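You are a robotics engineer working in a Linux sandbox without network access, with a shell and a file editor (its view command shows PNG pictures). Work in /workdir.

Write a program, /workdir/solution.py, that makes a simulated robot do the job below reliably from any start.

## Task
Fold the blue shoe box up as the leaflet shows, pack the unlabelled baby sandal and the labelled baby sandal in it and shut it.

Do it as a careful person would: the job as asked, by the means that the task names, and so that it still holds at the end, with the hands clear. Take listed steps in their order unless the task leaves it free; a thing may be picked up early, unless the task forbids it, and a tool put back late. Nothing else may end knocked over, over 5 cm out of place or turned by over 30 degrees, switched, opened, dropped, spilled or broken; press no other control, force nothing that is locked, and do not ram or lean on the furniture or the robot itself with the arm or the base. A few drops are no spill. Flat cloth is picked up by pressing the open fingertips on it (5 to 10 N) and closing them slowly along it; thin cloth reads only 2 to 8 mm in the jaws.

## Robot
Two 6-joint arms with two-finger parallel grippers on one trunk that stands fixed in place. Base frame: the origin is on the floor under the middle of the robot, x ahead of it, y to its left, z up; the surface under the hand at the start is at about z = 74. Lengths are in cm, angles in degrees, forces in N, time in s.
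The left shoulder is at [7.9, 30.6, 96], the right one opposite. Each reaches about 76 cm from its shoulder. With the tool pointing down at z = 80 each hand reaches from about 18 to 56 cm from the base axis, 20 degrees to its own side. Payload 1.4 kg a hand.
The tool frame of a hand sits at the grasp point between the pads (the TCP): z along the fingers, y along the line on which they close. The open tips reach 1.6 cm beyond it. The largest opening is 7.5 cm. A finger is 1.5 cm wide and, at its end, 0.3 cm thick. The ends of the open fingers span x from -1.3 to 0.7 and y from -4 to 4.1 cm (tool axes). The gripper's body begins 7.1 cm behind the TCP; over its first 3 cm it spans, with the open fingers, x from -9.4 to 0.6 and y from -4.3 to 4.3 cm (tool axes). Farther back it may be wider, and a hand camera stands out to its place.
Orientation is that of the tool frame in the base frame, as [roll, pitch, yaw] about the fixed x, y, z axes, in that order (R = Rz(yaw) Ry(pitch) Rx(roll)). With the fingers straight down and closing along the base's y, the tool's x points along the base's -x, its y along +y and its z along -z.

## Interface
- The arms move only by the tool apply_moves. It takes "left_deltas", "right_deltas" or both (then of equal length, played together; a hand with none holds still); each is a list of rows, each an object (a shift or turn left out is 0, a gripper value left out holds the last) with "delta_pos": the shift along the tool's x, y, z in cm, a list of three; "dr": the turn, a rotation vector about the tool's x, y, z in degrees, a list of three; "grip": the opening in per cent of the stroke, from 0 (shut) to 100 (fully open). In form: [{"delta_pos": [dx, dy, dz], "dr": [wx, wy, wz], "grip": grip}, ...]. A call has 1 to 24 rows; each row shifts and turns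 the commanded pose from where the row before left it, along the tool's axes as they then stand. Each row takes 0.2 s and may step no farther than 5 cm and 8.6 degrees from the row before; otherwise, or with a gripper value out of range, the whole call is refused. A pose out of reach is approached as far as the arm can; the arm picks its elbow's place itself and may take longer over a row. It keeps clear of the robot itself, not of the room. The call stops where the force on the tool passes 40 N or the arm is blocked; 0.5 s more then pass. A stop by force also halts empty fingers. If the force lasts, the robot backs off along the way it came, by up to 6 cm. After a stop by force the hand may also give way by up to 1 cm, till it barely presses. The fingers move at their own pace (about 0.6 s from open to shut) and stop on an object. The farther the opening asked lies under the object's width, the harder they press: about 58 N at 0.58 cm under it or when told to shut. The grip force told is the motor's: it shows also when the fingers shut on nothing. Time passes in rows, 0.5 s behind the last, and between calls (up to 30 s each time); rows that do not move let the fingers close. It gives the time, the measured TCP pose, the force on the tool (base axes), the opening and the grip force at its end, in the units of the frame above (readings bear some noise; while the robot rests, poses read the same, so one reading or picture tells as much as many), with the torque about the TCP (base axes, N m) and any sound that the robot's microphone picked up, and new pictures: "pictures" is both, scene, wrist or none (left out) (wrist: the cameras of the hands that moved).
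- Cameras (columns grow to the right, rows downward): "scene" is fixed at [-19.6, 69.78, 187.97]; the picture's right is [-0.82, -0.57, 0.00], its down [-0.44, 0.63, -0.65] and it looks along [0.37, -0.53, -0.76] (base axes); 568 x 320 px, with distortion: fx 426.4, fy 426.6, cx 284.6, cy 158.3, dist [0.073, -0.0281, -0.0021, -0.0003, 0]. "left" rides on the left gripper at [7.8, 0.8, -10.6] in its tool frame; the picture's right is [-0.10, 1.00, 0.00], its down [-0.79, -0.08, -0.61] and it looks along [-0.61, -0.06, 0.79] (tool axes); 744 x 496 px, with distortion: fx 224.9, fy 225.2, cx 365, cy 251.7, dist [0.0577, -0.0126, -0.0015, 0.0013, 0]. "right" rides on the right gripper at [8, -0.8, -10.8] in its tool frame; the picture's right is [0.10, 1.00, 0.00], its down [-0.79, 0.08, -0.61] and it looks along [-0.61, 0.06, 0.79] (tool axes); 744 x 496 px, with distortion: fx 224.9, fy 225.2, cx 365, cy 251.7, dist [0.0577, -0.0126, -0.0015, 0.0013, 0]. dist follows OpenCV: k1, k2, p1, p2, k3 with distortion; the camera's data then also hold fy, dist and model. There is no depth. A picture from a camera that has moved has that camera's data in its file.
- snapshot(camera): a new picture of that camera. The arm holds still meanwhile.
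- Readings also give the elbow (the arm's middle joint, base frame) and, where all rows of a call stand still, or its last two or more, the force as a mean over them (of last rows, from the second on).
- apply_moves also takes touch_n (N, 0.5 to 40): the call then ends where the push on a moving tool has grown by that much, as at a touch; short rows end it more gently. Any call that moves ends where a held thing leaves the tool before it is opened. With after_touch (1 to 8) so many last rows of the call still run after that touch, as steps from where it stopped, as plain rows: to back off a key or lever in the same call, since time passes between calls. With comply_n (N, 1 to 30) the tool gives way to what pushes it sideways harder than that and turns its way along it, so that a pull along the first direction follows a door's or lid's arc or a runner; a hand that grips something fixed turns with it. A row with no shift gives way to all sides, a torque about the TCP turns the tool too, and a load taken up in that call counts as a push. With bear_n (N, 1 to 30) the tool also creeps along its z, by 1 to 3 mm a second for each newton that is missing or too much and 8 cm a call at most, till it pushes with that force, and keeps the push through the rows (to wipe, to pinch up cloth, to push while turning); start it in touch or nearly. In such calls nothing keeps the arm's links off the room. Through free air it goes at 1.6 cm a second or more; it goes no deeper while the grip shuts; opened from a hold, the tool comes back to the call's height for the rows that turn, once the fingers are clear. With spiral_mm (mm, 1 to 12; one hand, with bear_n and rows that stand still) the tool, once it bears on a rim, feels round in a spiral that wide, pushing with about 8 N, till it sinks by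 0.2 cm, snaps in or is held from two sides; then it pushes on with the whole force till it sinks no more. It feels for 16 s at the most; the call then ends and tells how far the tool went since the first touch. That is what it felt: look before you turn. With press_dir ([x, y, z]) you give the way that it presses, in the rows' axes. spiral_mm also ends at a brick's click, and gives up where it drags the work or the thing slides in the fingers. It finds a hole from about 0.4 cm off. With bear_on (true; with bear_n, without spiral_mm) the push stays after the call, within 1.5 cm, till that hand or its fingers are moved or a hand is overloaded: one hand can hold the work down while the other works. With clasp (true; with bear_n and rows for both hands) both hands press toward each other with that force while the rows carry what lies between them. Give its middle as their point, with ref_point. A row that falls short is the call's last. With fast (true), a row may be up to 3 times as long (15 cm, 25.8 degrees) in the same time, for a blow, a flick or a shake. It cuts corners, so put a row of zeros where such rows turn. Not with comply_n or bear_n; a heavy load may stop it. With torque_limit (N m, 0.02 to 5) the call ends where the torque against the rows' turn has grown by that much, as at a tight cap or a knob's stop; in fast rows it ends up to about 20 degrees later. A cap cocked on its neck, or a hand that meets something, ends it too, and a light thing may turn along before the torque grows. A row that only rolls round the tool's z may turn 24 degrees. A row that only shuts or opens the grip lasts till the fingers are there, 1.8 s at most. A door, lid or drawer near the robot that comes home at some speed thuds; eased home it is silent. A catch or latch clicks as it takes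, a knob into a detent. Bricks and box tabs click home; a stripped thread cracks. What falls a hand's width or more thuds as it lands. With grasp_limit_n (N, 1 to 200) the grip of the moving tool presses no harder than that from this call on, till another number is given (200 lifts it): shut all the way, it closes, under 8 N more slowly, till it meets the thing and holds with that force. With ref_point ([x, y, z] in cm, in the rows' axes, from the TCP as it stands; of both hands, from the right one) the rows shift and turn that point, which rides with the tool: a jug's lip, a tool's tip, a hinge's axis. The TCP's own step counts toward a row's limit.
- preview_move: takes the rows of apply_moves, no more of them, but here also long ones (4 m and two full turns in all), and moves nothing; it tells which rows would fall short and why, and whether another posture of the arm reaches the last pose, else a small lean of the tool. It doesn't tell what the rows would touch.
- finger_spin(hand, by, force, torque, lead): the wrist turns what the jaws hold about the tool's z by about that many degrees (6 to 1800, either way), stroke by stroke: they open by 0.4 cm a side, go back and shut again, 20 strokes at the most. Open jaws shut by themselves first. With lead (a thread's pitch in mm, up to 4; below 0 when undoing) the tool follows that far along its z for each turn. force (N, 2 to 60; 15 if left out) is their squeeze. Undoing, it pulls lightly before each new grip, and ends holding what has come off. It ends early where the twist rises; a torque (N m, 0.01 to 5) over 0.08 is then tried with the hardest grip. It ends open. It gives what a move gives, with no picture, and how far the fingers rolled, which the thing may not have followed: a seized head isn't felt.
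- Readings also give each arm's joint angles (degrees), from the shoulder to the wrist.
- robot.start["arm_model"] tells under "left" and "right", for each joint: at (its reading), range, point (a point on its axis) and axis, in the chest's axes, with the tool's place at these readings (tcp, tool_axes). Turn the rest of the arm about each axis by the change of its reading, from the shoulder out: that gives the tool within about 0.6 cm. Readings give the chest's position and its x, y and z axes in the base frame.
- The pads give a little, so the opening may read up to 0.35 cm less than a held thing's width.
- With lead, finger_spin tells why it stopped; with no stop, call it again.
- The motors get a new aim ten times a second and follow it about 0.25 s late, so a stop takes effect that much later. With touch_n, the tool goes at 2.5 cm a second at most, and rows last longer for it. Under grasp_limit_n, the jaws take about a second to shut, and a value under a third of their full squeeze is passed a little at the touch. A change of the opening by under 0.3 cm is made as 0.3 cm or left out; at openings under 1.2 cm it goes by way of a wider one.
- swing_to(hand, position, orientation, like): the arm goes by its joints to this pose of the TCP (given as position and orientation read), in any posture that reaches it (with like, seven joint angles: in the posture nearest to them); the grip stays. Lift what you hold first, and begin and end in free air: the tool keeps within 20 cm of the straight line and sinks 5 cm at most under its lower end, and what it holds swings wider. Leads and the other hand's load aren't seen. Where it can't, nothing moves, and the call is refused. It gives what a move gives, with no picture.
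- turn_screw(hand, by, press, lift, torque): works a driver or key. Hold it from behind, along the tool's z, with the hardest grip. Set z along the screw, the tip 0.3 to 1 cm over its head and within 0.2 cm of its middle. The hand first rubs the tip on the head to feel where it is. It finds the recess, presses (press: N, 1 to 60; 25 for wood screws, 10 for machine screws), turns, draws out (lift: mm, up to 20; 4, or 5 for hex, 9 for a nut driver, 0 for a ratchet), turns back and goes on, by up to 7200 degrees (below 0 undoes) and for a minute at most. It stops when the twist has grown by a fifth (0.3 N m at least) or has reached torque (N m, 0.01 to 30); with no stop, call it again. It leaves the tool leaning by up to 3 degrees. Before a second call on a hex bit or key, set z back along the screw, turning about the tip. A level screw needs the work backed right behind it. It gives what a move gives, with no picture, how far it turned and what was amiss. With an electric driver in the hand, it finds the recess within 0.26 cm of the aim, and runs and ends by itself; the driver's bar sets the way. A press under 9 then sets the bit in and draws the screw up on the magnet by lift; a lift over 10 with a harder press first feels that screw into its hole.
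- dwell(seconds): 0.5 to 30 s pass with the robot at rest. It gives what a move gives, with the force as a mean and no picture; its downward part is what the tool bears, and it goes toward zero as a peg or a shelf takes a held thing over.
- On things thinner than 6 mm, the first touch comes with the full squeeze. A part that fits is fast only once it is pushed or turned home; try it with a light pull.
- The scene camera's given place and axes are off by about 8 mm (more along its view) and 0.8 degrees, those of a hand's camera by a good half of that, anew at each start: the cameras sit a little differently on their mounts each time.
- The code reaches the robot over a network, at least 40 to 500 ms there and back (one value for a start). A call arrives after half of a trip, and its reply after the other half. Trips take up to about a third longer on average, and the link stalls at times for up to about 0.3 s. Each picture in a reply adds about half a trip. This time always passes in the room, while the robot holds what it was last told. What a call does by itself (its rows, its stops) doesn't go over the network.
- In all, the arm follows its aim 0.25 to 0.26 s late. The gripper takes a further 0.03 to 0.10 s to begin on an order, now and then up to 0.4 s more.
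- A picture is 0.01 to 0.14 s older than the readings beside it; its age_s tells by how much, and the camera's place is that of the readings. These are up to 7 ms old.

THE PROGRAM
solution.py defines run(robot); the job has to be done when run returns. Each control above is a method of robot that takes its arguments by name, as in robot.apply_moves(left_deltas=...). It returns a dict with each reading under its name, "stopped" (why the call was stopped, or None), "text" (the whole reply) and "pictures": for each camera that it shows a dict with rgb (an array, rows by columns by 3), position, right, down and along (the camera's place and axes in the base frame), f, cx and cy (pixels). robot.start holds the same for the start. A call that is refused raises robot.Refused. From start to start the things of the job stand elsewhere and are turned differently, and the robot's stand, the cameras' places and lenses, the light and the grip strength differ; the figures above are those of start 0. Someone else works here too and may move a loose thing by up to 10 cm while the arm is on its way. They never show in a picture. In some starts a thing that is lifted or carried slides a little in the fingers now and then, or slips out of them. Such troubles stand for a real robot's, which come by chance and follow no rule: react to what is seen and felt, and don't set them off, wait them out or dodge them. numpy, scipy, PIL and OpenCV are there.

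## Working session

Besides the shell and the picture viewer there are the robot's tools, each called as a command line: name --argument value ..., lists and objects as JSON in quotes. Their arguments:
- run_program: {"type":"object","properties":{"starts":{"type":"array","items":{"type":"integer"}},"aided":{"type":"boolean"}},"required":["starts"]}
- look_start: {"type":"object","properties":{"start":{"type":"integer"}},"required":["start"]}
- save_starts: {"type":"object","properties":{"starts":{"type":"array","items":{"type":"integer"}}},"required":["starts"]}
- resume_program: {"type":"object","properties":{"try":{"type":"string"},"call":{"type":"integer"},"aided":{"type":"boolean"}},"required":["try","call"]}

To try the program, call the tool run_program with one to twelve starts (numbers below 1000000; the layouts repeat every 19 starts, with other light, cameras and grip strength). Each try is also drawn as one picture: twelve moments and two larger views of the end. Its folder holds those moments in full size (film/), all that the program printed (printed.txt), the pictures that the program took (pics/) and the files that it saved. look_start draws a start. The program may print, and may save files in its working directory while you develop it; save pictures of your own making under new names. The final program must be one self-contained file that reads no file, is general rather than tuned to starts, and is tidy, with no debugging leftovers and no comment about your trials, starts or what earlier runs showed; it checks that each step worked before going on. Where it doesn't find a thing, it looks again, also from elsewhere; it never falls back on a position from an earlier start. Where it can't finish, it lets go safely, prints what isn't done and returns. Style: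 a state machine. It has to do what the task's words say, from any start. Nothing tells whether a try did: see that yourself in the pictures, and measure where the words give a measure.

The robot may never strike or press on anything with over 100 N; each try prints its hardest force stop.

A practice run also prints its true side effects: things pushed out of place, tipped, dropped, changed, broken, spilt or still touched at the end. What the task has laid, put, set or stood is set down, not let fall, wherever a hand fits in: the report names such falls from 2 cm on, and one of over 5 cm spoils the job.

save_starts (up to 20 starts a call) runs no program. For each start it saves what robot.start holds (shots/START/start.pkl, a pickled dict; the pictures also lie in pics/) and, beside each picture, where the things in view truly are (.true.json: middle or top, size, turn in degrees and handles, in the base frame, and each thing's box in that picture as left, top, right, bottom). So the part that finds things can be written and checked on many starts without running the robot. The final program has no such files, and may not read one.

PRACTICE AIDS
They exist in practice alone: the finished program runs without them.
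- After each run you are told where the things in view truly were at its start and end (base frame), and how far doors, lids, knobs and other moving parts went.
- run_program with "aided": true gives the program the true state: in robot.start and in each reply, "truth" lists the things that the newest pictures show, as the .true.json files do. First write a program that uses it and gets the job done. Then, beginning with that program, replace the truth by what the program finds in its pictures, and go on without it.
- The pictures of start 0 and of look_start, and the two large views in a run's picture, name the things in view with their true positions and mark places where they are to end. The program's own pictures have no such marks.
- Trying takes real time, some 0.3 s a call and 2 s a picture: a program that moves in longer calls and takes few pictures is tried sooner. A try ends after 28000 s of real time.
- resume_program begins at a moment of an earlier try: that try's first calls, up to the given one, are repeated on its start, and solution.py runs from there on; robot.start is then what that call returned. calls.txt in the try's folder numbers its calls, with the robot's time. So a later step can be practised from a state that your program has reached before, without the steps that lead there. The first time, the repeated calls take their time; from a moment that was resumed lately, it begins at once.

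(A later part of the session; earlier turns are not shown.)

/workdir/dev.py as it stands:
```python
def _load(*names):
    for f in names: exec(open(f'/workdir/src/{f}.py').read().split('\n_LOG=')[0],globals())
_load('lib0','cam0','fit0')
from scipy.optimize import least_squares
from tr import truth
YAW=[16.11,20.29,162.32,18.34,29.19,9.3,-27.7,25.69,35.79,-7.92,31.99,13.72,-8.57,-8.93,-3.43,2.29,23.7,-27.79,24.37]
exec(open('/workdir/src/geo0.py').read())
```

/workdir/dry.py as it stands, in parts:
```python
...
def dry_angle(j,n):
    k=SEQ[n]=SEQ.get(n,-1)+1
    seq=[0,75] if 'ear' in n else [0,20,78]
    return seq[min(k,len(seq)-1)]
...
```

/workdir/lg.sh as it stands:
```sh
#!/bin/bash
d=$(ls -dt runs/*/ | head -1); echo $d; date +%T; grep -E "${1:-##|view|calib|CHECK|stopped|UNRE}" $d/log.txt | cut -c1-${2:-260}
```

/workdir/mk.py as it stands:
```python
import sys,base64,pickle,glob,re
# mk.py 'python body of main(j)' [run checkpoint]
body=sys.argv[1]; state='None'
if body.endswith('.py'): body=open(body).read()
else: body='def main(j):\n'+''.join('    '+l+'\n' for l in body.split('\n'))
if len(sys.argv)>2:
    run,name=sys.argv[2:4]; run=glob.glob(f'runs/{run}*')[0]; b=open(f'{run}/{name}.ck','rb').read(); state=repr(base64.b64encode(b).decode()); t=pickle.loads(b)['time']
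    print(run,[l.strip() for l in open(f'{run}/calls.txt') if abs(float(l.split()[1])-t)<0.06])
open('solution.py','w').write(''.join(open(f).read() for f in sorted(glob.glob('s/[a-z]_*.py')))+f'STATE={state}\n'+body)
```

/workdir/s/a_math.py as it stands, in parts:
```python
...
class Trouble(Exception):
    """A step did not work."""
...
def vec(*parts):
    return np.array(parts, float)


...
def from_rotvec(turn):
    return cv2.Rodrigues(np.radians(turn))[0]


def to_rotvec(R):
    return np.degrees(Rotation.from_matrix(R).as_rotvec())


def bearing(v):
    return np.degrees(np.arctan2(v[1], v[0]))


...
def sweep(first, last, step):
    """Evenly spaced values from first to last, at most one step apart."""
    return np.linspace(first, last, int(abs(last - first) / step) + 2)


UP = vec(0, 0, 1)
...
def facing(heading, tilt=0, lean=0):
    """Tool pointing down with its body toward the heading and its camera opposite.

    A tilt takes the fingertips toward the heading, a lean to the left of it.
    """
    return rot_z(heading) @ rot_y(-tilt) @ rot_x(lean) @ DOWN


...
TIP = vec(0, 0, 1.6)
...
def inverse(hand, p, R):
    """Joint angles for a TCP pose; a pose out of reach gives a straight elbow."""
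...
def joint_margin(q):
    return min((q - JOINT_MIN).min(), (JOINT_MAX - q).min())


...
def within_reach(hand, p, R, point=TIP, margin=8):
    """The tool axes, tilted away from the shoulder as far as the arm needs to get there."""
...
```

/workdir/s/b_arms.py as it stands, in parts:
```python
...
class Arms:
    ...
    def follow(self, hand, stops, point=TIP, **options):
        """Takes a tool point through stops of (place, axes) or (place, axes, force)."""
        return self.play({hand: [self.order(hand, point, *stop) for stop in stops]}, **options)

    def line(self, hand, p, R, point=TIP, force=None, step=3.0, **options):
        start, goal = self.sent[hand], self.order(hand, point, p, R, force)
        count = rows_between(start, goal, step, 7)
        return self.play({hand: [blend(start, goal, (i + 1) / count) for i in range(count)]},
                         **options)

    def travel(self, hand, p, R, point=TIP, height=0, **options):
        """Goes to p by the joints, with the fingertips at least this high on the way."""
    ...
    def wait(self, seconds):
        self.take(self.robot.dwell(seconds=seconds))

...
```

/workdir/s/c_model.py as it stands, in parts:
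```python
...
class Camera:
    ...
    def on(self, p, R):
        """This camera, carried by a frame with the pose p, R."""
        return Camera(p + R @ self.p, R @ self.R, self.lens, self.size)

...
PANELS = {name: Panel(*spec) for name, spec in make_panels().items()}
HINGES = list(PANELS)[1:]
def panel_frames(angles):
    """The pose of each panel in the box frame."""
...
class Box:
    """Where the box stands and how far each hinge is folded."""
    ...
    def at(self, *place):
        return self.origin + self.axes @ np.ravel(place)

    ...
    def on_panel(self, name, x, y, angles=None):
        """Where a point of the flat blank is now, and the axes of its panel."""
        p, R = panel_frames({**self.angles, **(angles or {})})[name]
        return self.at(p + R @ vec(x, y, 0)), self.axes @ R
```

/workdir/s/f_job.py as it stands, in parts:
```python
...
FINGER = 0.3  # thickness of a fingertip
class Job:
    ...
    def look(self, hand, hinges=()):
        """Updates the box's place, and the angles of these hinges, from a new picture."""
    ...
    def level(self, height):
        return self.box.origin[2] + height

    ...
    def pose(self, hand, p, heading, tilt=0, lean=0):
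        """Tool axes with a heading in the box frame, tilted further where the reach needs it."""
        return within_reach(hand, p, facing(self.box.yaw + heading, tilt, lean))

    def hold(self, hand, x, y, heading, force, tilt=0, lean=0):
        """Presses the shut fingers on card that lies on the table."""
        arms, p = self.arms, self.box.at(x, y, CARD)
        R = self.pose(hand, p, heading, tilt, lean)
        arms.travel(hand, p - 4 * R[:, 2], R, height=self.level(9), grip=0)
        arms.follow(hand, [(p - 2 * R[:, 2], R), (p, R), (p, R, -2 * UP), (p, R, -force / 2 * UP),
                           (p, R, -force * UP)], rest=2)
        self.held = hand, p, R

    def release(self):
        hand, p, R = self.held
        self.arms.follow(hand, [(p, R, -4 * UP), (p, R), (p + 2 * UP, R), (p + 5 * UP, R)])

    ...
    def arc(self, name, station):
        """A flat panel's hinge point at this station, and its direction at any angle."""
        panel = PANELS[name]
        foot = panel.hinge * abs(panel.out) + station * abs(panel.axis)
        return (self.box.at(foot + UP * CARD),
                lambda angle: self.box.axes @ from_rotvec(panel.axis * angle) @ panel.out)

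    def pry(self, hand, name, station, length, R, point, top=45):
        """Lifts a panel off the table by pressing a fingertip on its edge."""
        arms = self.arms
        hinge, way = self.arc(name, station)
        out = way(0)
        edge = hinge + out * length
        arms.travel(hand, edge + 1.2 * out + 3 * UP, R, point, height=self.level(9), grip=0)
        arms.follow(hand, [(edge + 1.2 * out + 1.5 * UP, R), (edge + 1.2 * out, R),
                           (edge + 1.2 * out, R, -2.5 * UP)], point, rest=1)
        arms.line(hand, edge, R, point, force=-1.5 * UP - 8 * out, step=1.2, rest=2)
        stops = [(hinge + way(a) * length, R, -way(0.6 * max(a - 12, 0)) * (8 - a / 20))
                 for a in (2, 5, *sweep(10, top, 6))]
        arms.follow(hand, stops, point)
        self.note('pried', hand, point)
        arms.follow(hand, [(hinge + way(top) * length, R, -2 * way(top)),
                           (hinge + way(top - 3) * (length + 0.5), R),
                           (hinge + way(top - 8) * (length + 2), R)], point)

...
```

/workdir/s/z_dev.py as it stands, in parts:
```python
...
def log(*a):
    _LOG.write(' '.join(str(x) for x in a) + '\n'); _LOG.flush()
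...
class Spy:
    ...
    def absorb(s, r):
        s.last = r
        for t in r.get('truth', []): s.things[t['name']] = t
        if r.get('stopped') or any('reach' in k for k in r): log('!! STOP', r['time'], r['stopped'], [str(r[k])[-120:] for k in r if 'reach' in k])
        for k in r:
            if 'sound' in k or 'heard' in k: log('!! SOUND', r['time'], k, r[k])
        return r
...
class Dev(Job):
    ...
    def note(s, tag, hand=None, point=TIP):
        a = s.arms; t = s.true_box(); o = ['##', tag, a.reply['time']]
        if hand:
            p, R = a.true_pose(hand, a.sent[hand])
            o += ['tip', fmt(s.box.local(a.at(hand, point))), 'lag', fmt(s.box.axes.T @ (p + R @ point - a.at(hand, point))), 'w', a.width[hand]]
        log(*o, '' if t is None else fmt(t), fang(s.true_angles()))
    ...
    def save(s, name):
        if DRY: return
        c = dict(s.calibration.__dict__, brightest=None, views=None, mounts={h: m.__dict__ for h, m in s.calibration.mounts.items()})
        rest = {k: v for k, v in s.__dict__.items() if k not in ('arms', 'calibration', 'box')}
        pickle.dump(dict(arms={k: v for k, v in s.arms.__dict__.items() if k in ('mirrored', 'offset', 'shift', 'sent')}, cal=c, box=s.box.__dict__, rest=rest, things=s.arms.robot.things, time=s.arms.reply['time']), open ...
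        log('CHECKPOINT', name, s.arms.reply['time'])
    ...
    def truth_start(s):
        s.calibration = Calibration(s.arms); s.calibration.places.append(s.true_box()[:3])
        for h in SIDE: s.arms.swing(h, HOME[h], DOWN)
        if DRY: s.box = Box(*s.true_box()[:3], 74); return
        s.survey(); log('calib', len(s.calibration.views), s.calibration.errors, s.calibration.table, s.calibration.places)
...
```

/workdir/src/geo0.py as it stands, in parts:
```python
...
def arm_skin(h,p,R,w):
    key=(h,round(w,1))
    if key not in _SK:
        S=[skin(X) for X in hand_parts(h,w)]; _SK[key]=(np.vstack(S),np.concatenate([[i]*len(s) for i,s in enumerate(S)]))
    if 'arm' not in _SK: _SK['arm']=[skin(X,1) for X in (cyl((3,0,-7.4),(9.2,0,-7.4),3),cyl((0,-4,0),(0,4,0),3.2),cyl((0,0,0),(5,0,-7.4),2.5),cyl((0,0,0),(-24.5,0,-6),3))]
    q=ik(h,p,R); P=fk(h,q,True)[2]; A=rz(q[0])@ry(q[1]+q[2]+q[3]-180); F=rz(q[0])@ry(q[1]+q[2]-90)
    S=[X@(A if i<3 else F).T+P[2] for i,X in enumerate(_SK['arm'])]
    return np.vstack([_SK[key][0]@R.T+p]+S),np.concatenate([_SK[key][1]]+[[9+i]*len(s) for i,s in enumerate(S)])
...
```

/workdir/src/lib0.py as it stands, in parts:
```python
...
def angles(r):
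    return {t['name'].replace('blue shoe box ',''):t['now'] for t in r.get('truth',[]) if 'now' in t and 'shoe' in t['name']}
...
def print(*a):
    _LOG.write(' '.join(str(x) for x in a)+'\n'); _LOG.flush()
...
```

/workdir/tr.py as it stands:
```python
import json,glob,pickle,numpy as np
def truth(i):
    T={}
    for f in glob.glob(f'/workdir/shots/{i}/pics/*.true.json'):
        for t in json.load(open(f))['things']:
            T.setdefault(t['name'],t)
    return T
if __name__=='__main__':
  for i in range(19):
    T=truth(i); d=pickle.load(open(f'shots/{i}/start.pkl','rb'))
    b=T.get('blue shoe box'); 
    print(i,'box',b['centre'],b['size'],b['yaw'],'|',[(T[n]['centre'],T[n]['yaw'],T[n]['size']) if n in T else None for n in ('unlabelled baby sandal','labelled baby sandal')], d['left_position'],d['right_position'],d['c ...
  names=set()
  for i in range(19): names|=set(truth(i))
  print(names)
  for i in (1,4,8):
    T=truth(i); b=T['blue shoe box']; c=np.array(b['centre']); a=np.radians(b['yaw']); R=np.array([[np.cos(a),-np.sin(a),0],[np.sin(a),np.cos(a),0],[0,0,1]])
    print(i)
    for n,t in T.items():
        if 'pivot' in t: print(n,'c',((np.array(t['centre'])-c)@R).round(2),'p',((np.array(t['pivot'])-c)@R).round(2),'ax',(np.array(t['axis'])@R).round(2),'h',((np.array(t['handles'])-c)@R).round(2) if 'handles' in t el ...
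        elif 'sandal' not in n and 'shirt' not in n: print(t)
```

```bash
cd /workdir && python3 - <<'E'
s=open('s/f_job.py').read()
i=s.index("    def pry(self")
s=s[:i]+'''    def pry(self, hand, name, station, length, R, point):
        """Carries a panel's edge up on a fingertip by friction; tells whether it stayed on."""
        arms, angle = self.arms, self.box.angles[name]
        hinge, way = self.arc(name, station)
        out, force = way(0), 8 if angle < 6 else 5
        under = UP * np.clip(length * way(angle)[2], 0, 1.2)
        edge = hinge + way(angle) * length - under
        bear = -2 * UP if angle < 10 else 0 * UP
        arms.travel(hand, edge + 1.3 * out + 3 * UP, R, point, height=self.level(9), grip=0)
        arms.follow(hand, [(edge + 1.3 * out + 1.5 * UP, R), (edge + 1.3 * out, R),
                           (edge + 1.3 * out, R, 1.3 * bear)], point, rest=1)
        arms.line(hand, edge, R, point, force=0.8 * bear - force * out, step=1.2, rest=2)
        self.note('pushed', hand, point)
        top = max(42, angle + 10)
        arms.follow(hand, [(hinge + way(a) * length - under, R,
                            -way(0.6 * max(a - 12, 0)) * force * (1 - a / 160))
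                           for a in (angle + 2, angle + 5, *sweep(angle + 10, top, 6))], point)
        self.note('pried', hand, point)
        return np.linalg.norm(arms.at(hand, point) + under - hinge) > length - 1.2, top

    def crease(self, hand, name, station, length, R, point, first):
        """Folds a panel that leans on the fingertip far over, so that it stays upright."""
        arms = self.arms
        hinge, way = self.arc(name, station)
        stops = []
        for a in sweep(first + 6, 140, 8):
            done = min((a - first) / 30, 1)
            stops.append((hinge + way(a) * (length + (4.8 - length) * done), R,
                          way(a + 90) * 2.5 * done - way(a / 2) * 4 * (1 - done)))
        arms.follow(hand, stops, point)
        arms.wait(4)
        self.note('creased', hand, point)
        arms.follow(hand, [(hinge + way(a) * r, R) for a, r in
                           ((125, 4.8), (110, 4.8), (95, 5.3), (83, 6.5), (78, 9))], point)

    def stand_up(self, hand, name, station, length, heading, tilt, lean, point):
        """Folds a panel that lies on the table till it stays upright."""
        arms, box = self.arms, self.box
        for _ in range(10):
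            hinge, way = self.arc(name, station)
            R = self.pose(hand, hinge + way(0) * (length + 2), heading, tilt, lean)
            arms.travel(hand, hinge + way(0) * length + 10 * UP, R, grip=0, rest=2)
            self.look(hand, [name])
            if box.angles[name] > 68:
                return
            caught, angle = self.pry(hand, name, station, length, R, point)
            if caught:
                self.crease(hand, name, station, length, R, point, angle)
            else:
                arms.line(hand, arms.at(hand) + 5 * UP, R)
        raise Trouble('the %s does not stay up' % name)

    def fold_sides(self):
        self.hold('left', 4, 5, -30, 16)
        self.stand_up('right', 'near side', -6, 6.7, 90, 0, -6, vec(0, -FINGER, 1.6))
        self.release()
        self.hold('left', -3, 4, -50, 16, tilt=10)
        self.stand_up('right', 'far side', -6, 6.7, 0, 9, 0, vec(0.5, 0, 1.6))
'''
open('s/f_job.py','w').write(s)
s=open('dry.py').read()
s=s.replace("seq=[0,75] if 'ear' in n else [0,20,78]","seq=[0,78]")
open('dry.py','w').write(s)
E
cat > hopt.py <<'E'
# offline search for holder poses
import sys,glob,numpy as np,itertools
import dev as D
from scipy.spatial import cKDTree
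for f in sorted(glob.glob('s/[a-e]_*.py')): exec(open(f).read())
C=Box(37.5,-12.5,0,74)
def cloud(hand,stops,w=0):
    return np.vstack([D.arm_skin(hand,p-R@pt,R,w)[0] for p,R,pt in stops])
def card(states,skip=()):
    out=[]
    for A in states:
        F=panel_frames({**C.angles,**A})
        for n,(p,R) in F.items():
            P=PANELS[n]; g=np.array([[x,y,0] for x in np.arange(-15.3,15.4,.6) for y in np.arange(-23,39,.6)]); g=np.vstack([g[(g@P.normals.T<=P.limits).all(1)],P.rim])
            X=g@R.T+p; out.append(X[X[:,2]>.8]+C.origin)
    return np.vstack(out)
def fold_stops(hand,name,station,L,heading,tilt,lean,pt,top=140):
    P=PANELS[name]; H=C.at(P.hinge*abs(P.out)+station*abs(P.axis)); way=lambda a: from_rotvec(P.axis*a)@P.out
    R=within_reach(hand,H+way(0)*(L+2),facing(heading,tilt,lean)); print(name,'margin',joint_margin(inverse(hand,H+way(0)*(L+1.3)-R@pt,R)).round(),joint_margin(inverse(hand,H+way(top)*4.8-R@pt,R)).round(),'toolz',R[:,2].round(2))
    return [(H+way(a)*r,R,pt) for a,r in ((0,L+1.3),(45,L),(75,4.8),(105,4.8),(top,4.8),(78,9))]+[(H+way(0)*L+10*UP,R,pt)]
def search(hand,other,cards,xs,ys,heads,tilts=(0,10,20,30),leans=(-15,0,15),show=6):
    T=cKDTree(other); K=cKDTree(cards); res=[]
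    for x,y,h,t,l in itertools.product(xs,ys,heads,tilts,leans):
        p=C.at(x,y,.17); R=facing(h,t,l); mq=joint_margin(inverse(hand,p-R@TIP,R)); mq=min(mq,joint_margin(inverse(hand,p+9*UP-R@TIP,R)))
        if mq<7: continue
        X,I=D.arm_skin(hand,p-R@TIP,R,0); X=X[::2]
        g=min(T.query(X,distance_upper_bound=5)[0].min(),5); k=min(K.query(X,distance_upper_bound=5)[0].min(),5)
        low=X[(I[::2]!=0)&(I[::2]!=2),2].min()-74
        res.append((min(g,3.5)+min(k,2.5)+min(low,2)-.02*np.hypot(t,l),x,y,h,t,l,round(g,1),round(k,1),round(mq)))
    for r in sorted(res,reverse=True)[:show]: print('   x,y,head,tilt,lean',r[1:6],'hand',r[6],'card',r[7],'margin',r[8])
if __name__=='__main__':
    sw=lambda n,base={}:[{**base,n:a} for a in (30,60,90,110,135)]
    o=cloud('right',fold_stops('right','near side',-6,6.7,90,0,-6,vec(0,-.3,1.6)))
    search('left',o,card(sw('near side')),(0,2,4),(2,4,6),(-70,-50,-30,-10))
    o=cloud('right',fold_stops('right','far side',-6,6.7,0,9,0,vec(.5,0,1.6)))
    search('left',o,card(sw('far side',{'near side':80})),(-4,-2,0),(2,4,6),(-90,-70,-50,-30,-10))
    S={'near side':80,'far side':80,**{n:80 for n in HINGES if 'ear' in n.split()}}
    st=fold_stops('right','front wall',0,13.75,0,0,6,vec(0,.3,1.6),top=90)
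    st+=[(C.at(0,y,z),facing(0),TIP) for y,z in ((-5,10),(-6,6),(-9,3))]
    search('left',cloud('right',st),card([S]),(-3,0,3),(0,2,4),(-70,-50,-30,-10,10))
    S.update({'front wall':90,'wall top':90,'inner wall':90,'near side':90,'far side':90})
    o=cloud('left',fold_stops('left','near wing',27,6,-90,0,6,vec(0,.3,1.6)))
    search('right',o,card(sw('near wing',S)),(0,2,4),(17.5,19.5,22),(-10,10,30,50,70))
    S['near wing']=80
    o=cloud('left',fold_stops('left','far wing',27,6,0,9,0,vec(.5,0,1.6)))
    search('right',o,card(sw('far wing',S)),(-4,-2,0),(17.5,19.5,22),(-10,10,30,50,70,90))
    S['far wing']=80
    o=cloud('left',fold_stops('left','flap',0,5.9,0,0,-6,vec(0,-.3,1.6)))
    search('right',o,card(sw('flap',S)),(-2,0,2),(18,20,22),(-10,10,30,50,70,90))
E
time python3 hopt.py
```

```text
near side margin 22.0 45.0 toolz [ 0.1  -0.   -0.99]
   x,y,head,tilt,lean (4, 6, -10, 0, -15) hand 4.9 card 4.0 margin 10
   x,y,head,tilt,lean (4, 6, -30, 10, -15) hand 3.6 card 3.1 margin 24
   x,y,head,tilt,lean (4, 6, -50, 20, -15) hand 4.2 card 4.1 margin 37
   x,y,head,tilt,lean (4, 6, -70, 20, -15) hand 4.2 card 5 margin 19
   x,y,head,tilt,lean (4, 4, -70, 20, -15) hand 3.5 card 5 margin 7
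   x,y,head,tilt,lean (4, 6, -50, 30, -15) hand 4.0 card 3.0 margin 56
far side margin 28.0 54.0 toolz [ 0.16  0.   -0.99]
   x,y,head,tilt,lean (-4, 6, -10, 20, -15) hand 4.9 card 2.6 margin 62
   x,y,head,tilt,lean (-2, 6, -90, 30, 0) hand 3.5 card 2.8 margin 57
   x,y,head,tilt,lean (-4, 6, -10, 10, -15) hand 4.1 card 2.2 margin 49
   x,y,head,tilt,lean (0, 6, -90, 30, 15) hand 4.0 card 3.0 margin 68
   x,y,head,tilt,lean (-4, 6, -50, 20, -15) hand 4.2 card 2.3 margin 52
   x,y,head,tilt,lean (-4, 6, -70, 30, -15) hand 4.6 card 2.4 margin 57
front wall margin 53.0 47.0 toolz [ 0.    0.1  -0.99]
   x,y,head,tilt,lean (0, 4, -30, 30, -15) hand 2.0 card 1.7 margin 70
   x,y,head,tilt,lean (-3, 4, -70, 30, -15) hand 2.5 card 1.1 margin 55
   x,y,head,tilt,lean (-3, 4, -10, 0, 0) hand 0.1 card 2.5 margin 8
   x,y,head,tilt,lean (-3, 2, 10, 10, 0) hand 0.1 card 3.5 margin 18
   x,y,head,tilt,lean (0, 4, -50, 10, 0) hand 0.1 card 2.8 margin 22
   x,y,head,tilt,lean (-3, 4, -50, 10, 0) hand 0.1 card 2.7 margin 29
near wing margin 32.0 52.0 toolz [ 0.1   0.   -0.99]
   x,y,head,tilt,lean (4, 17.5, 70, 20, 15) hand 2.9 card 2.6 margin 25
   x,y,head,tilt,lean (4, 17.5, 50, 10, 15) hand 2.5 card 3.0 margin 12
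   x,y,head,tilt,lean (4, 17.5, 70, 30, 15) hand 3.0 card 2.1 margin 44
   x,y,head,tilt,lean (4, 17.5, 10, 0, 15) hand 2.6 card 1.6 margin 19
   x,y,head,tilt,lean (2, 17.5, 10, 0, 15) hand 2.4 card 1.8 margin 26
   x,y,head,tilt,lean (2, 17.5, 30, 0, 15) hand 1.9 card 2.2 margin 8
far wing margin 28.0 52.0 toolz [ 0.16  0.   -0.99]
   x,y,head,tilt,lean (-2, 17.5, -10, 10, 15) hand 3.7 card 1.8 margin 52
   x,y,head,tilt,lean (-4, 17.5, -10, 20, 15) hand 3.7 card 1.9 margin 62
   x,y,head,tilt,lean (-2, 17.5, -10, 30, 15) hand 3.5 card 2.0 margin 63
   x,y,head,tilt,lean (-4, 17.5, -10, 30, 15) hand 3.6 card 2.0 margin 60
   x,y,head,tilt,lean (-2, 17.5, -10, 20, 15) hand 3.7 card 1.9 margin 61
   x,y,head,tilt,lean (-4, 17.5, -10, 10, 15) hand 4.0 card 1.7 margin 54
flap margin 56.0 50.0 toolz [ 0.   -0.1  -0.99]
   x,y,head,tilt,lean (0, 20, -10, 0, 15) hand 4.1 card 2.8 margin 37
   x,y,head,tilt,lean (-2, 20, -10, 0, 15) hand 4.3 card 2.7 margin 40
   x,y,head,tilt,lean (-2, 18, 10, 0, 15) hand 4.6 card 2.6 margin 33
   x,y,head,tilt,lean (0, 18, 10, 0, 15) hand 4.6 card 2.4 margin 30
   x,y,head,tilt,lean (2, 20, -10, 10, 15) hand 3.9 card 3.1 margin 45
   x,y,head,tilt,lean (0, 20, -10, 10, 15) hand 4.0 card 3.6 margin 47
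real	0m15.186s
user	0m15.298s
sys	0m0.059s
```

```bash
cd /workdir && python3 - <<'E'
s=open('s/f_job.py').read()
i=s.index("    def fold_sides(self")
s=s[:i]+'''    def fold_sides(self):
        self.hold('left', 4, 6, -30, 16, 12, -15)
        self.stand_up('right', 'near side', -6, 6.7, 90, 0, -6, vec(0, -FINGER, 1.6))
        self.release()
        self.hold('left', -3, 6, -15, 16, 20, -15)
        self.stand_up('right', 'far side', -6, 6.7, 0, 9, 0, vec(0.5, 0, 1.6))
        self.release()

    def turn_ear(self, name):
        """Pinches an ear from above and turns it far in about its upright hinge."""
        arms, box, panel = self.arms, self.box, PANELS[name]
        side, sx, sy = panel.parent, *np.sign(panel.hinge[:2])

        def grip(angle, lean, height=4.3):
            p, R = box.on_panel(name, sx * (8.62 + height), sy * 12.5, {name: angle, side: lean})
            return p, facing(bearing(R @ panel.out * -sx))

        for _ in range(4):
            first = max(box.angles[name], 12)
            p, R = grip(first, 90)
            arms.travel('right', p + 6 * UP, R, height=self.level(10), grip=4, rest=2)
            self.look('right', [name])
            if box.angles[name] > 65:
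                return
            first = max(box.angles[name], 12)
            p, R = grip(box.angles[name], box.angles[side], 5.5)[0] - 1.2 * UP, grip(first, 90)[1]
            arms.follow('right', [(p + 4 * UP, R), (p + 2 * UP, R), (p, R)], rest=1)
            arms.follow('right', [grip(first, 88)], grip=0, rest=3)
            self.note('pinched', 'right')
            arms.follow('right', [grip(a, 88) for a in sweep(first, 136, 8)])
            arms.wait(4)
            self.note('turned', 'right')
            arms.follow('right', [grip(a, 88) for a in sweep(130, 85, 8)])
            p, R = grip(85, 85)
            arms.follow('right', [(p, R), (p, R), (p + 2 * UP, R), (p + 5 * UP, R)], grip=4)
            box.angles[name] = 78
        raise Trouble('the %s does not stay in' % name)

    def fold_ears(self):
        self.hold('left', 0, 26, -15, 12, 10, -20)
        for name in ('near front ear', 'far front ear', 'far back ear', 'near back ear'):
            self.turn_ear(name)
        self.release()
'''
open('s/f_job.py','w').write(s)
E
cat > m1.py <<'E'
def main(j):
    j.truth_start(); j.save("survey")
    j.fold_sides(); j.save("sides")
    j.fold_ears(); j.save("ears")
E
python3 mk.py m1.py && python3 dry.py 15 2
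```

```text
pry:742 near side < stand_up:779 < fold_sides:788 | body x=13.5
pry:743 near side < stand_up:779 < fold_sides:788 | body x=13.5
pry:745 near side < stand_up:779 < fold_sides:788 | body x=14.1
pry:748 near side < stand_up:779 < fold_sides:788 | body x=14.8
stand_up:775 far side < fold_sides:791 | hands 0.0 ('link', 'plate', 4)
dry ok 61 calls 141 s
```

```bash
cd /workdir && python3 - <<'E'
s=open('s/f_job.py').read()
s=s.replace('''        self.release()
        self.hold('left', -3, 6''','''        self.release()
        self.hover('right', 5, -18, 11, 20)
        self.hold('left', -3, 6''')
s=s.replace('''    def hold(self''','''    def hover(self, hand, x, y, z, heading, tilt=0, lean=0, **options):
        p = self.box.at(x, y, z)
        self.arms.travel(hand, p, self.pose(hand, p, heading, tilt, lean), height=self.level(9),
                         **options)

    def hold(self''')
open('s/f_job.py','w').write(s)
E
python3 mk.py m1.py && python3 dry.py 15 2; sed -i 's/##|view|calib|CHECK|stopped|UNRE/./' lg.sh
```

```text
pry:747 near side < stand_up:784 < fold_sides:793 | body x=13.5
pry:748 near side < stand_up:784 < fold_sides:793 | body x=13.5
pry:750 near side < stand_up:784 < fold_sides:793 | body x=14.1
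pry:753 near side < stand_up:784 < fold_sides:793 | body x=14.8
dry ok 62 calls 142 s
```

run_program --starts '[15]' --aided true

```text
start 15: the program ran to its end; ended at 219 s after 112 calls; force stops 0; side effects: bx box is still touched; picture: runs/022_start15/film.png
truly, at the start (base frame, cm): blue shoe box middle [36.0, -11.9, 74.1], turned 2.0 degrees; unlabelled baby sandal middle [31.0, 37.4, 76.6], turned -78.0 degrees; blue shoe box inside top [36.0, -11.7, 74.2], turned 2.0 degrees; labelled baby sandal middle [30.4, -47.1, 76.6], turned 114.0 degrees; folded child t-shirt middle [35.1, 60.8, 79.1], turned -90.0 degrees; blue shoe box lid flap middle [34.5, 23.9, 74.1], turned to 0.0 degrees (shut 90.0, open 0.0); folded child t-shirt middle [35.3, 61.5, 77.1], turned -89.0 degrees; folded child t-shirt middle [34.1, 60.9, 75.0], turned -91.0 degrees; tape dispenser middle [-7.0, -73.0, 99.6], turned -160.0 degrees; blue shoe box lid middle [35.0, 12.5, 74.1], turned to -0.0 degrees (shut 90.0, open 0.0); blue shoe box left lid wing middle [24.1, 12.4, 74.1], turned to -0.0 degrees (shut 90.0, open 0.0); blue shoe box inner wall middle [36.8, -31.4, 74.1], turned to -0.0 degrees (shut 90.0, open 0.0); blue shoe box left front ear middle [24.5, -24.1, 74.1], turned to -0.0 degrees (shut 90.0, open 0.0); blue shoe box wall top middle [36.6, -27.9, 74.1], turned to -0.0 degrees (shut 90.0, open 0.0); blue shoe box right lid wing middle [45.8, 13.3, 74.1], turned to 0.0 degrees (shut 90.0, open 0.0); blue shoe box front wall middle [36.5, -24.3, 74.1], turned to -0.0 degrees (shut 90.0, open 0.0)
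truly, at the end (base frame, cm): blue shoe box middle [36.0, -11.9, 74.1], turned 2.0 degrees; unlabelled baby sandal middle [31.0, 37.4, 76.6], turned -78.0 degrees; blue shoe box inside top [36.0, -11.7, 74.2], turned 2.0 degrees; labelled baby sandal middle [30.4, -47.1, 76.6], turned 114.0 degrees; blue shoe box back wall middle [35.5, 0.5, 74.1], turned to 0.1 degrees (shut 90.0, open 0.0); blue shoe box right back ear middle [47.4, 0.3, 74.1], turned to 0.1 degrees (shut 90.0, open 0.0); blue shoe box right side middle [47.9, -11.4, 74.1], turned to 0.1 degrees (shut 90.0, open 0.0); blue shoe box left front ear middle [24.5, -24.1, 74.1], turned to -0.0 degrees (shut 90.0, open 0.0); blue shoe box left side middle [24.0, -12.3, 74.1], turned to 0.0 degrees (shut 90.0, open 0.0); blue shoe box front wall middle [36.5, -24.3, 74.1], turned to -0.0 degrees (shut 90.0, open 0.0); blue shoe box left back ear middle [23.6, -0.6, 74.1], turned to 0.1 degrees (shut 90.0, open 0.0); blue shoe box wall top middle [36.6, -27.9, 74.1], turned to -0.0 degrees (shut 90.0, open 0.0); blue shoe box lid middle [35.0, 12.5, 74.1], turned to -0.0 degrees (shut 90.0, open 0.0); blue shoe box right lid wing middle [45.8, 13.3, 74.1], turned to 0.0 degrees (shut 90.0, open 0.0); blue shoe box inner wall middle [36.8, -31.4, 74.1], turned to -0.0 degrees (shut 90.0, open 0.0); blue shoe box right front ear middle [48.4, -23.1, 74.1], turned to -0.0 degrees (shut 90.0, open 0.0)
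truly, parts that move: blue shoe box lid flap turns from 90 (shut) to 0 (open) degrees: 0 at the start, 0 to 0 on the way, 0 at the end; blue shoe box lid turns from 90 (shut) to 0 (open) degrees: -0 at the start, -0 to -0 on the way, -0 at the end; blue shoe box left lid wing turns from 90 (shut) to 0 (open) degrees: -0 at the start, -0 to -0 on the way, -0 at the end; blue shoe box inner wall turns from 90 (shut) to 0 (open) degrees: -0 at the start, -0 to -0 on the way, -0 at the end; blue shoe box left front ear turns from 90 (shut) to 0 (open) degrees: -0 at the start, -0 to -0 on the way, -0 at the end; blue shoe box wall top turns from 90 (shut) to 0 (open) degrees: -0 at the start, -0 to -0 on the way, -0 at the end; blue shoe box right lid wing turns from 90 (shut) to 0 (open) degrees: 0 at the start, 0 to 0 on the way, 0 at the end; blue shoe box front wall turns from 90 (shut) to 0 (open) degrees: -0 at the start, -0 to -0 on the way, -0 at the end
```

```bash
cd /workdir && ./lg.sh . 200
```

```text
runs/022_start15/
00:10:24
calib 8 {'left': array([ 0.6,  0.7,  0.8,  0.9,  0.1,  0.2, -0.1, -0.1,  0.1,  0.1,  0.5, -0.2]), 'right': array([-0.3, -0.3, -0.2, -0.2, -0.6, -0.3, -0. ,  0.8, -0.2,  0.2, -0.2,  0.1])} 73.893275578
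CHECKPOINT survey 43.2
!! STOP 53.3 None ["row 13 (row 13: the arm would meet the robot's body; short by 0.7 cm and 3.0 degrees)"]
look 1 r 53.3 (143, 0.54) off (0.4 -0.9 -1.5) box (36.2 -12.0 2.7) err (0.2 -0.1 0.7)  | dA 
!! STOP 55.2 None ["row 3 (row 3: the arm would meet the robot's body; short by 1.5 cm and 0.0 degrees)"]
!! STOP 56.1 None ["row 1 (row 1: the arm would meet the robot's body; short by 2.5 cm and 0.0 degrees)"]
!! STOP 57.5 None ["row 3 (row 3: the arm would meet the robot's body; short by 1.0 cm and 1.0 degrees)"]
## pushed 57.5 tip (-14.8 -5.1 5.0) lag (0.0 0.0 0.0) w 0.0 (36.0 -11.9 2.0 0.0) 
!! STOP 58.5 None ["row 1 (row 1: the arm would meet the robot's body; short by 2.0 cm and 3.0 degrees)"]
## pried 58.5 tip (-14.0 -4.8 4.5) lag (0.0 0.0 0.0) w 0.0 (36.0 -11.9 2.0 0.0) 
## creased 66.7 tip (-4.1 -6.1 3.4) lag (0.1 0.5 -0.1) w 0.0 (36.0 -11.9 2.0 0.0) 
look 2 r 70.0 (136, 0.52) off (0.5 -0.9 -1.4) box (36.2 -12.0 2.8) err (0.2 -0.1 0.8)  | dA 
!! STOP 71.8 None ["row 3 (row 3: the arm would meet the robot's body; short by 1.1 cm and 0.0 degrees)"]
!! STOP 72.8 None ["row 1 (row 1: the arm would meet the robot's body; short by 4.7 cm and 0.0 degrees)"]
!! STOP 74.2 None ["row 3 (row 3: the arm would meet the robot's body; short by 1.1 cm and 2.0 degrees)"]
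## pushed 74.2 tip (-14.7 -5.4 5.1) lag (0.0 0.0 0.0) w 0.0 (36.0 -11.9 2.0 0.0) 
!! STOP 75.2 None ["row 1 (row 1: the arm would meet the robot's body; short by 1.9 cm and 3.0 degrees)"]
## pried 75.2 tip (-14.0 -5.2 4.5) lag (0.0 0.0 0.0) w 0.0 (36.0 -11.9 2.0 0.0) 
## creased 83.3 tip (-4.1 -5.8 3.3) lag (0.0 0.2 -0.0) w 0.0 (36.0 -11.9 2.0 0.0) 
look 3 r 86.7 (143, 0.56) off (0.4 -1.0 -1.7) box (36.2 -12.0 2.9) err (0.2 -0.1 0.9)  | dA 
!! STOP 88.5 None ["row 3 (row 3: the arm would meet the robot's body; short by 1.4 cm and 0.0 degrees)"]
!! STOP 89.4 None ["row 1 (row 1: the arm would meet the robot's body; short by 4.5 cm and 0.0 degrees)"]
!! STOP 90.8 None ["row 3 (row 3: the arm would meet the robot's body; short by 1.1 cm and 2.0 degrees)"]
## pushed 90.8 tip (-14.8 -5.2 5.1) lag (0.0 0.0 0.0) w 0.0 (36.0 -11.9 2.0 0.0) 
!! STOP 91.8 None ["row 1 (row 1: the arm would meet the robot's body; short by 1.9 cm and 3.0 degrees)"]
## pried 91.8 tip (-14.1 -5.0 4.5) lag (0.0 0.0 0.0) w 0.0 (36.0 -11.9 2.0 0.0) 
## creased 100.0 tip (-4.0 -6.0 3.3) lag (-0.1 0.4 -0.0) w 0.0 (36.0 -11.9 2.0 0.0) 
look 4 r 103.3 (140, 0.55) off (0.5 -1.0 -1.4) box (36.2 -12.0 2.9) err (0.2 -0.1 0.9)  | dA 
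!! STOP 105.2 None ["row 3 (row 3: the arm would meet the robot's body; short by 1.1 cm and 0.0 degrees)"]
!! STOP 106.2 None ["row 1 (row 1: the arm would meet the robot's body; short by 4.7 cm and 0.0 degrees)"]
!! STOP 107.5 None ["row 3 (row 3: the arm would meet the robot's body; short by 1.1 cm and 2.0 degrees)"]
## pushed 107.5 tip (-14.8 -5.4 5.1) lag (0.0 0.0 0.0) w 0.0 (36.0 -11.9 2.0 0.0) 
!! STOP 108.5 None ["row 1 (row 1: the arm would meet the robot's body; short by 1.9 cm and 3.0 degrees)"]
## pried 108.5 tip (-14.2 -5.2 4.5) lag (0.0 0.0 0.0) w 0.0 (36.0 -11.9 2.0 0.0) 
## creased 116.7 tip (-3.9 -5.8 3.4) lag (-0.2 0.1 -0.1) w 0.0 (36.0 -11.9 2.0 0.0) 
look 5 r 120.0 (142, 0.54) off (0.5 -1.0 -1.4) box (36.2 -12.0 2.8) err (0.2 -0.1 0.8)  | dA 
!! STOP 121.8 None ["row 3 (row 3: the arm would meet the robot's body; short by 1.0 cm and 0.0 degrees)"]
!! STOP 122.8 None ["row 1 (row 1: the arm would meet the robot's body; short by 4.3 cm and 1.0 degrees)"]
!! STOP 124.2 None ["row 3 (row 3: the arm would meet the robot's body; short by 1.0 cm and 2.0 degrees)"]
## pushed 124.2 tip (-14.9 -5.2 4.9) lag (0.0 0.0 0.0) w 0.0 (36.0 -11.9 2.0 0.0) 
!! STOP 125.2 None ["row 1 (row 1: the arm would meet the robot's body; short by 1.9 cm and 3.0 degrees)"]
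## pried 125.2 tip (-14.1 -4.9 4.5) lag (0.0 0.0 0.0) w 0.0 (36.0 -11.9 2.0 0.0) 
## creased 133.3 tip (-4.1 -5.9 3.4) lag (0.1 0.3 -0.1) w 0.0 (36.0 -11.9 2.0 0.0) 
look 6 r 136.6 (143, 0.56) off (0.4 -0.9 -1.7) box (36.2 -12.0 2.8) err (0.2 -0.1 0.8)  | dA 
!! STOP 138.4 None ["row 3 (row 3: the arm would meet the robot's body; short by 1.4 cm and 0.0 degrees)"]
!! STOP 139.4 None ["row 1 (row 1: the arm would meet the robot's body; short by 2.4 cm and 0.0 degrees)"]
!! STOP 141.0 None ["row 3 (row 3: the arm would meet the robot's body; short by 1.2 cm and 2.0 degrees)"]
## pushed 141.0 tip (-14.8 -5.3 5.0) lag (0.0 0.0 0.0) w 0.0 (36.0 -11.9 2.0 0.0) 
!! STOP 142.0 None ["row 1 (row 1: the arm would meet the robot's body; short by 1.9 cm and 3.0 degrees)"]
## pried 142.0 tip (-14.0 -4.9 4.6) lag (0.0 0.0 0.0) w 0.0 (36.0 -11.9 2.0 0.0) 
## creased 150.1 tip (-4.1 -5.9 3.2) lag (0.1 0.3 0.1) w 0.0 (36.0 -11.9 2.0 0.0) 
look 7 r 153.5 (139, 0.55) off (0.3 -1.0 -1.6) box (36.2 -12.0 2.9) err (0.2 -0.1 0.9)  | dA 
!! STOP 155.3 None ["row 3 (row 3: the arm would meet the robot's body; short by 1.4 cm and 0.0 degrees)"]
!! STOP 156.2 None ["row 1 (row 1: the arm would meet the robot's body; short by 4.6 cm and 0.0 degrees)"]
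!! STOP 157.8 None ["row 4 (row 4: the arm would meet the robot's body; short by 1.2 cm and 2.0 degrees)"]
## pushed 157.8 tip (-14.1 -5.0 4.5) lag (0.0 0.0 0.0) w 0.0 (36.0 -11.9 2.0 0.0) 
!! STOP 158.8 None ["row 1 (row 1: the arm would meet the robot's body; short by 4.7 cm and 8.0 degrees)"]
## pried 158.8 tip (-14.1 -5.0 4.5) lag (0.0 0.0 0.0) w 0.0 (36.0 -11.9 2.0 0.0) 
## creased 166.9 tip (-4.0 -5.8 3.4) lag (-0.0 0.2 -0.2) w 0.0 (36.0 -11.9 2.0 0.0) 
look 8 r 170.3 (144, 0.55) off (0.3 -0.9 -1.7) box (36.2 -12.0 2.9) err (0.2 -0.1 0.9)  | dA 
!! STOP 172.1 None ["row 3 (row 3: the arm would meet the robot's body; short by 1.3 cm and 0.0 degrees)"]
!! STOP 173.1 None ["row 1 (row 1: the arm would meet the robot's body; short by 4.6 cm and 1.0 degrees)"]
!! STOP 174.4 None ["row 3 (row 3: the arm would meet the robot's body; short by 1.2 cm and 2.0 degrees)"]
## pushed 174.4 tip (-14.9 -5.2 5.0) lag (0.0 0.0 0.0) w 0.0 (36.0 -11.9 2.0 0.0) 
!! STOP 175.4 None ["row 1 (row 1: the arm would meet the robot's body; short by 2.9 cm and 4.0 degrees)"]
## pried 175.4 tip (-14.9 -5.2 5.0) lag (0.0 0.0 0.0) w 0.0 (36.0 -11.9 2.0 0.0) 
## creased 183.6 tip (-4.0 -6.0 3.4) lag (-0.1 0.4 -0.1) w 0.0 (36.0 -11.9 2.0 0.0) 
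look 9 r 186.9 (141, 0.54) off (0.5 -1.0 -1.4) box (36.1 -12.0 2.9) err (0.1 -0.1 0.9)  | dA 
!! STOP 188.7 None ["row 3 (row 3: the arm would meet the robot's body; short by 1.0 cm and 0.0 degrees)"]
!! STOP 189.7 None ["row 1 (row 1: the arm would meet the robot's body; short by 4.6 cm and 0.0 degrees)"]
!! STOP 190.9 None ["row 2 (row 2: the arm would meet the robot's body; short by 0.3 cm and 0.0 degrees)"]
## pushed 190.9 tip (-14.8 -5.3 5.0) lag (0.0 0.0 0.0) w 0.0 (36.0 -11.9 2.0 0.0) 
!! STOP 191.9 None ["row 1 (row 1: the arm would meet the robot's body; short by 2.9 cm and 5.0 degrees)"]
## pried 191.9 tip (-14.8 -5.4 5.0) lag (0.0 0.0 0.0) w 0.0 (36.0 -11.9 2.0 0.0) 
## creased 200.1 tip (-4.3 -5.8 3.5) lag (0.2 0.2 -0.2) w 0.0 (36.0 -11.9 2.0 0.0) 
look 10 r 203.4 (141, 0.56) off (0.4 -1.0 -1.5) box (36.2 -12.0 2.9) err (0.2 -0.1 0.9)  | dA 
!! STOP 205.3 None ["row 3 (row 3: the arm would meet the robot's body; short by 1.1 cm and 0.0 degrees)"]
!! STOP 206.2 None ["row 1 (row 1: the arm would meet the robot's body; short by 4.8 cm and 0.0 degrees)"]
!! STOP 207.7 None ["row 3 (row 3: the arm would meet the robot's body; short by 1.1 cm and 2.0 degrees)"]
## pushed 207.7 tip (-14.7 -5.3 5.0) lag (0.0 0.0 0.0) w 0.0 (36.0 -11.9 2.0 0.0) 
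!! STOP 208.6 None ["row 1 (row 1: the arm would meet the robot's body; short by 1.9 cm and 3.0 degrees)"]
## pried 208.6 tip (-14.0 -5.0 4.5) lag (0.0 0.0 0.0) w 0.0 (36.0 -11.9 2.0 0.0) 
## creased 216.8 tip (-4.3 -5.9 3.4) lag (0.2 0.3 -0.1) w 0.0 (36.0 -11.9 2.0 0.0) 
!! EXC Traceback (most recent call last):
  File "solution.py", line 923, in run
    try: main(j)
         ~~~~^^^
  File "solution.py", line 930, in main
    j.fold_sides(); j.save("sides")
    ~~~~~~~~~~~~^^
  File "solution.py", line 793, in fold_sides
    self.stand_up('right', 'near side', -6, 6.7, 90, 0, -6, vec(0, -FINGER, 1.6))
    ~~~~~~~~~~~~~^^^^^^^^^^^^^^^^^^^^^^^^^^^^^^^^^^^^^^^^^^^^^^^^^^^^^^^^^^^^^^^^
  File "solution.py", line 789, in stand_up
    raise Trouble('the %s does not stay up' % name)
<run_path>.Trouble: the near side does not stay up
```

```bash
cd /workdir && python3 - <<'E'
s=open('s/z_dev.py').read()
s=s.replace("""[str(r[k])[-120:] for k in r if 'reach' in k])""","""[str(r[k])[-120:] for k in r if 'reach' in k]); s.stops = getattr(s, '__dict__').get('stops', 0) + 1
        if s.__dict__.get('stops', 0) > 3: raise RuntimeError('too many stops')""")
open('s/z_dev.py','w').write(s)
E
cat > m2.py <<'E'
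def main(j):
    import re
    a=j.arms; rob=a.robot.r
    for hand,ys,specs in (('right',(-12,-18,-24,-30),((90,0,0),(90,0,-6),(90,0,-14),(90,0,8),(90,15,0),(90,-15,0),(120,0,0),(0,0,0),(-90,0,0))),('left',(10,15,20),((-90,0,0),(-90,0,6),(-90,0,14),(-120,0,0)))):
        for spec in specs:
            o=[]
            for y in ys:
                R=facing(*spec); P=[a.sent[hand],(vec(32,y,84)-R@TIP,R)]+[(vec(x,y,74)-R@TIP,R) for x in np.arange(30,13,-1.)]
                rows=[{'delta_pos':(u[1].T@(v[0]-u[0])).tolist(),'dr':to_rotvec(u[1].T@v[1]).tolist()} for u,v in zip(P,P[1:])]
                r=rob.preview_move(**{hand+'_deltas':rows}); t=r['text']
                m=re.search(r'row (\d+): ([^;]*); short by ([\d.]+)',t)
                o.append((30-(int(m[1])-2)+float(m[3]),m[2][-12:]) if m else t[:60])
            log(hand,spec,o)
    log(t[:500])
E
python3 mk.py m2.py 022 survey
```

```text
runs/022_start15 ['20 43.2 s apply_moves']
```

resume_program --try "022_start15" --call 20 --aided true

```text
start 15: the program ran to its end; ended at 56 s after 48 calls; force stops 0; side effects: none; picture: runs/023_start15/film.png
truly, at the start (base frame, cm): blue shoe box middle [36.0, -11.9, 74.1], turned 2.0 degrees; unlabelled baby sandal middle [31.0, 37.4, 76.6], turned -78.0 degrees; blue shoe box inside top [36.0, -11.7, 74.2], turned 2.0 degrees; labelled baby sandal middle [30.4, -47.1, 76.6], turned 114.0 degrees; folded child t-shirt middle [35.1, 60.8, 79.1], turned -90.0 degrees; blue shoe box lid flap middle [34.5, 23.9, 74.1], turned to 0.0 degrees (shut 90.0, open 0.0); folded child t-shirt middle [35.3, 61.5, 77.1], turned -89.0 degrees; folded child t-shirt middle [34.1, 60.9, 75.0], turned -91.0 degrees; tape dispenser middle [-7.0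, -73.0, 99.6], turned -160.0 degrees; blue shoe box lid middle [35.0, 12.5, 74.1], turned to -0.0 degrees (shut 90.0, open 0.0); blue shoe box left lid wing middle [24.1, 12.4, 74.1], turned to -0.0 degrees (shut 90.0, open 0.0); blue shoe box inner wall middle [36.8, -31.4, 74.1], turned to -0.0 degrees (shut 90.0, open 0.0); blue shoe box left front ear middle [24.5, -24.1, 74.1], turned to -0.0 degrees (shut 90.0, open 0.0); blue shoe box wall top middle [36.6, -27.9, 74.1], turned to -0.0 degrees (shut 90.0, open 0.0); blue shoe box right lid wing middle [45.8, 13.3, 74.1], turned to 0.0 degrees (shut 90.0, open 0.0); blue shoe box front wall middle [36.5, -24.3, 74.1], turned to -0.0 degrees (shut 90.0, open 0.0)
truly, at the end (base frame, cm): blue shoe box middle [36.0, -11.9, 74.1], turned 2.0 degrees; unlabelled baby sandal middle [31.0, 37.4, 76.6], turned -78.0 degrees; blue shoe box inside top [36.0, -11.7, 74.2], turned 2.0 degrees; labelled baby sandal middle [30.4, -47.1, 76.6], turned 114.0 degrees; blue shoe box inner wall middle [36.8, -31.4, 74.1], turned to -0.0 degrees (shut 90.0, open 0.0); blue shoe box wall top middle [36.6, -27.9, 74.1], turned to -0.0 degrees (shut 90.0, open 0.0); blue shoe box lid flap middle [34.5, 23.9, 74.1], turned to 0.0 degrees (shut 90.0, open 0.0); blue shoe box left front ear middle [24.5, -24.1, 74.1], turned to -0.0 degrees (shut 90.0, open 0.0); folded child t-shirt middle [35.1, 60.8, 79.1], turned -90.0 degrees; blue shoe box front wall middle [36.5, -24.3, 74.1], turned to -0.0 degrees (shut 90.0, open 0.0); folded child t-shirt middle [35.3, 61.5, 77.1], turned -89.0 degrees; folded child t-shirt middle [34.1, 60.9, 75.0], turned -91.0 degrees; blue shoe box right front ear middle [48.4, -23.1, 74.1], turned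 to -0.0 degrees (shut 90.0, open 0.0); blue shoe box lid middle [35.0, 12.5, 74.1], turned to -0.0 degrees (shut 90.0, open 0.0); blue shoe box left lid wing middle [24.1, 12.4, 74.1], turned to -0.0 degrees (shut 90.0, open 0.0); blue shoe box left side middle [24.0, -12.3, 74.1], turned to -0.0 degrees (shut 90.0, open 0.0)
truly, parts that move: blue shoe box lid flap turns from 90 (shut) to 0 (open) degrees: 0 at the start, 0 to 0 on the way, 0 at the end; blue shoe box lid turns from 90 (shut) to 0 (open) degrees: -0 at the start, -0 to -0 on the way, -0 at the end; blue shoe box left lid wing turns from 90 (shut) to 0 (open) degrees: -0 at the start, -0 to -0 on the way, -0 at the end; blue shoe box inner wall turns from 90 (shut) to 0 (open) degrees: -0 at the start, -0 to -0 on the way, -0 at the end; blue shoe box left front ear turns from 90 (shut) to 0 (open) degrees: -0 at the start, -0 to -0 on the way, -0 at the end; blue shoe box wall top turns from 90 (shut) to 0 (open) degrees: -0 at the start, -0 to -0 on the way, -0 at the end; blue shoe box right lid wing turns from 90 (shut) to 0 (open) degrees: 0 at the start, 0 to 0 on the way, 0 at the end; blue shoe box front wall turns from 90 (shut) to 0 (open) degrees: -0 at the start, -0 to -0 on the way, -0 at the end
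```

```bash
cd /workdir && ./lg.sh . 260 | head -30
```

```text
runs/023_start15/
00:13:44
right (90, 0, 0) [(22.9, "robot's body"), (22.9, "robot's body"), (22.9, "robot's body"), (22.9, "robot's body")]
right (90, 0, -6) [(23.6, "robot's body"), (23.6, "robot's body"), (23.6, "robot's body"), (23.6, "robot's body")]
right (90, 0, -14) [(24.7, "robot's body"), (24.7, "robot's body"), (24.7, "robot's body"), (24.7, "robot's body")]
right (90, 0, 8) [(21.7, "robot's body"), (21.7, "robot's body"), (21.7, "robot's body"), (21.7, "robot's body")]
right (90, 15, 0) [(22.9, "robot's body"), (22.9, "robot's body"), (22.9, "robot's body"), (22.9, "robot's body")]
right (90, -15, 0) [(22.9, "robot's body"), (22.9, "robot's body"), (22.9, "robot's body"), (22.9, "robot's body")]
right (120, 0, 0) [(26.5, "robot's body"), (26.5, "robot's body"), (26.5, "robot's body"), (26.5, "robot's body")]
right (0, 0, 0) [(17.1, "robot's body"), (18.3, "robot's body"), (20.3, "robot's body"), (20.6, "robot's body")]
right (-90, 0, 0) [(34.5, 'he shoulder)'), (22.9, "robot's body"), (22.9, "robot's body"), (22.9, "robot's body")]
left (-90, 0, 0) [(22.7, "robot's body"), (22.7, "robot's body"), (22.7, "robot's body")]
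left (-90, 0, 6) [(23.6, "robot's body"), (23.6, "robot's body"), (23.6, "robot's body")]
left (-90, 0, 14) [(24.7, "robot's body"), (24.7, "robot's body"), (24.7, "robot's body")]
left (-120, 0, 0) [(26.5, "robot's body"), (26.5, "robot's body"), (26.5, "robot's body")]
left hand would fall short: row 6, 7, 8, 9, 10, 11, 12, 13, 14, 15, 16, 17, 18 (row 6: the arm would meet the robot's body; short by 0.5 cm and 0.0 degrees; no clear posture reaches the last pose from here)
```

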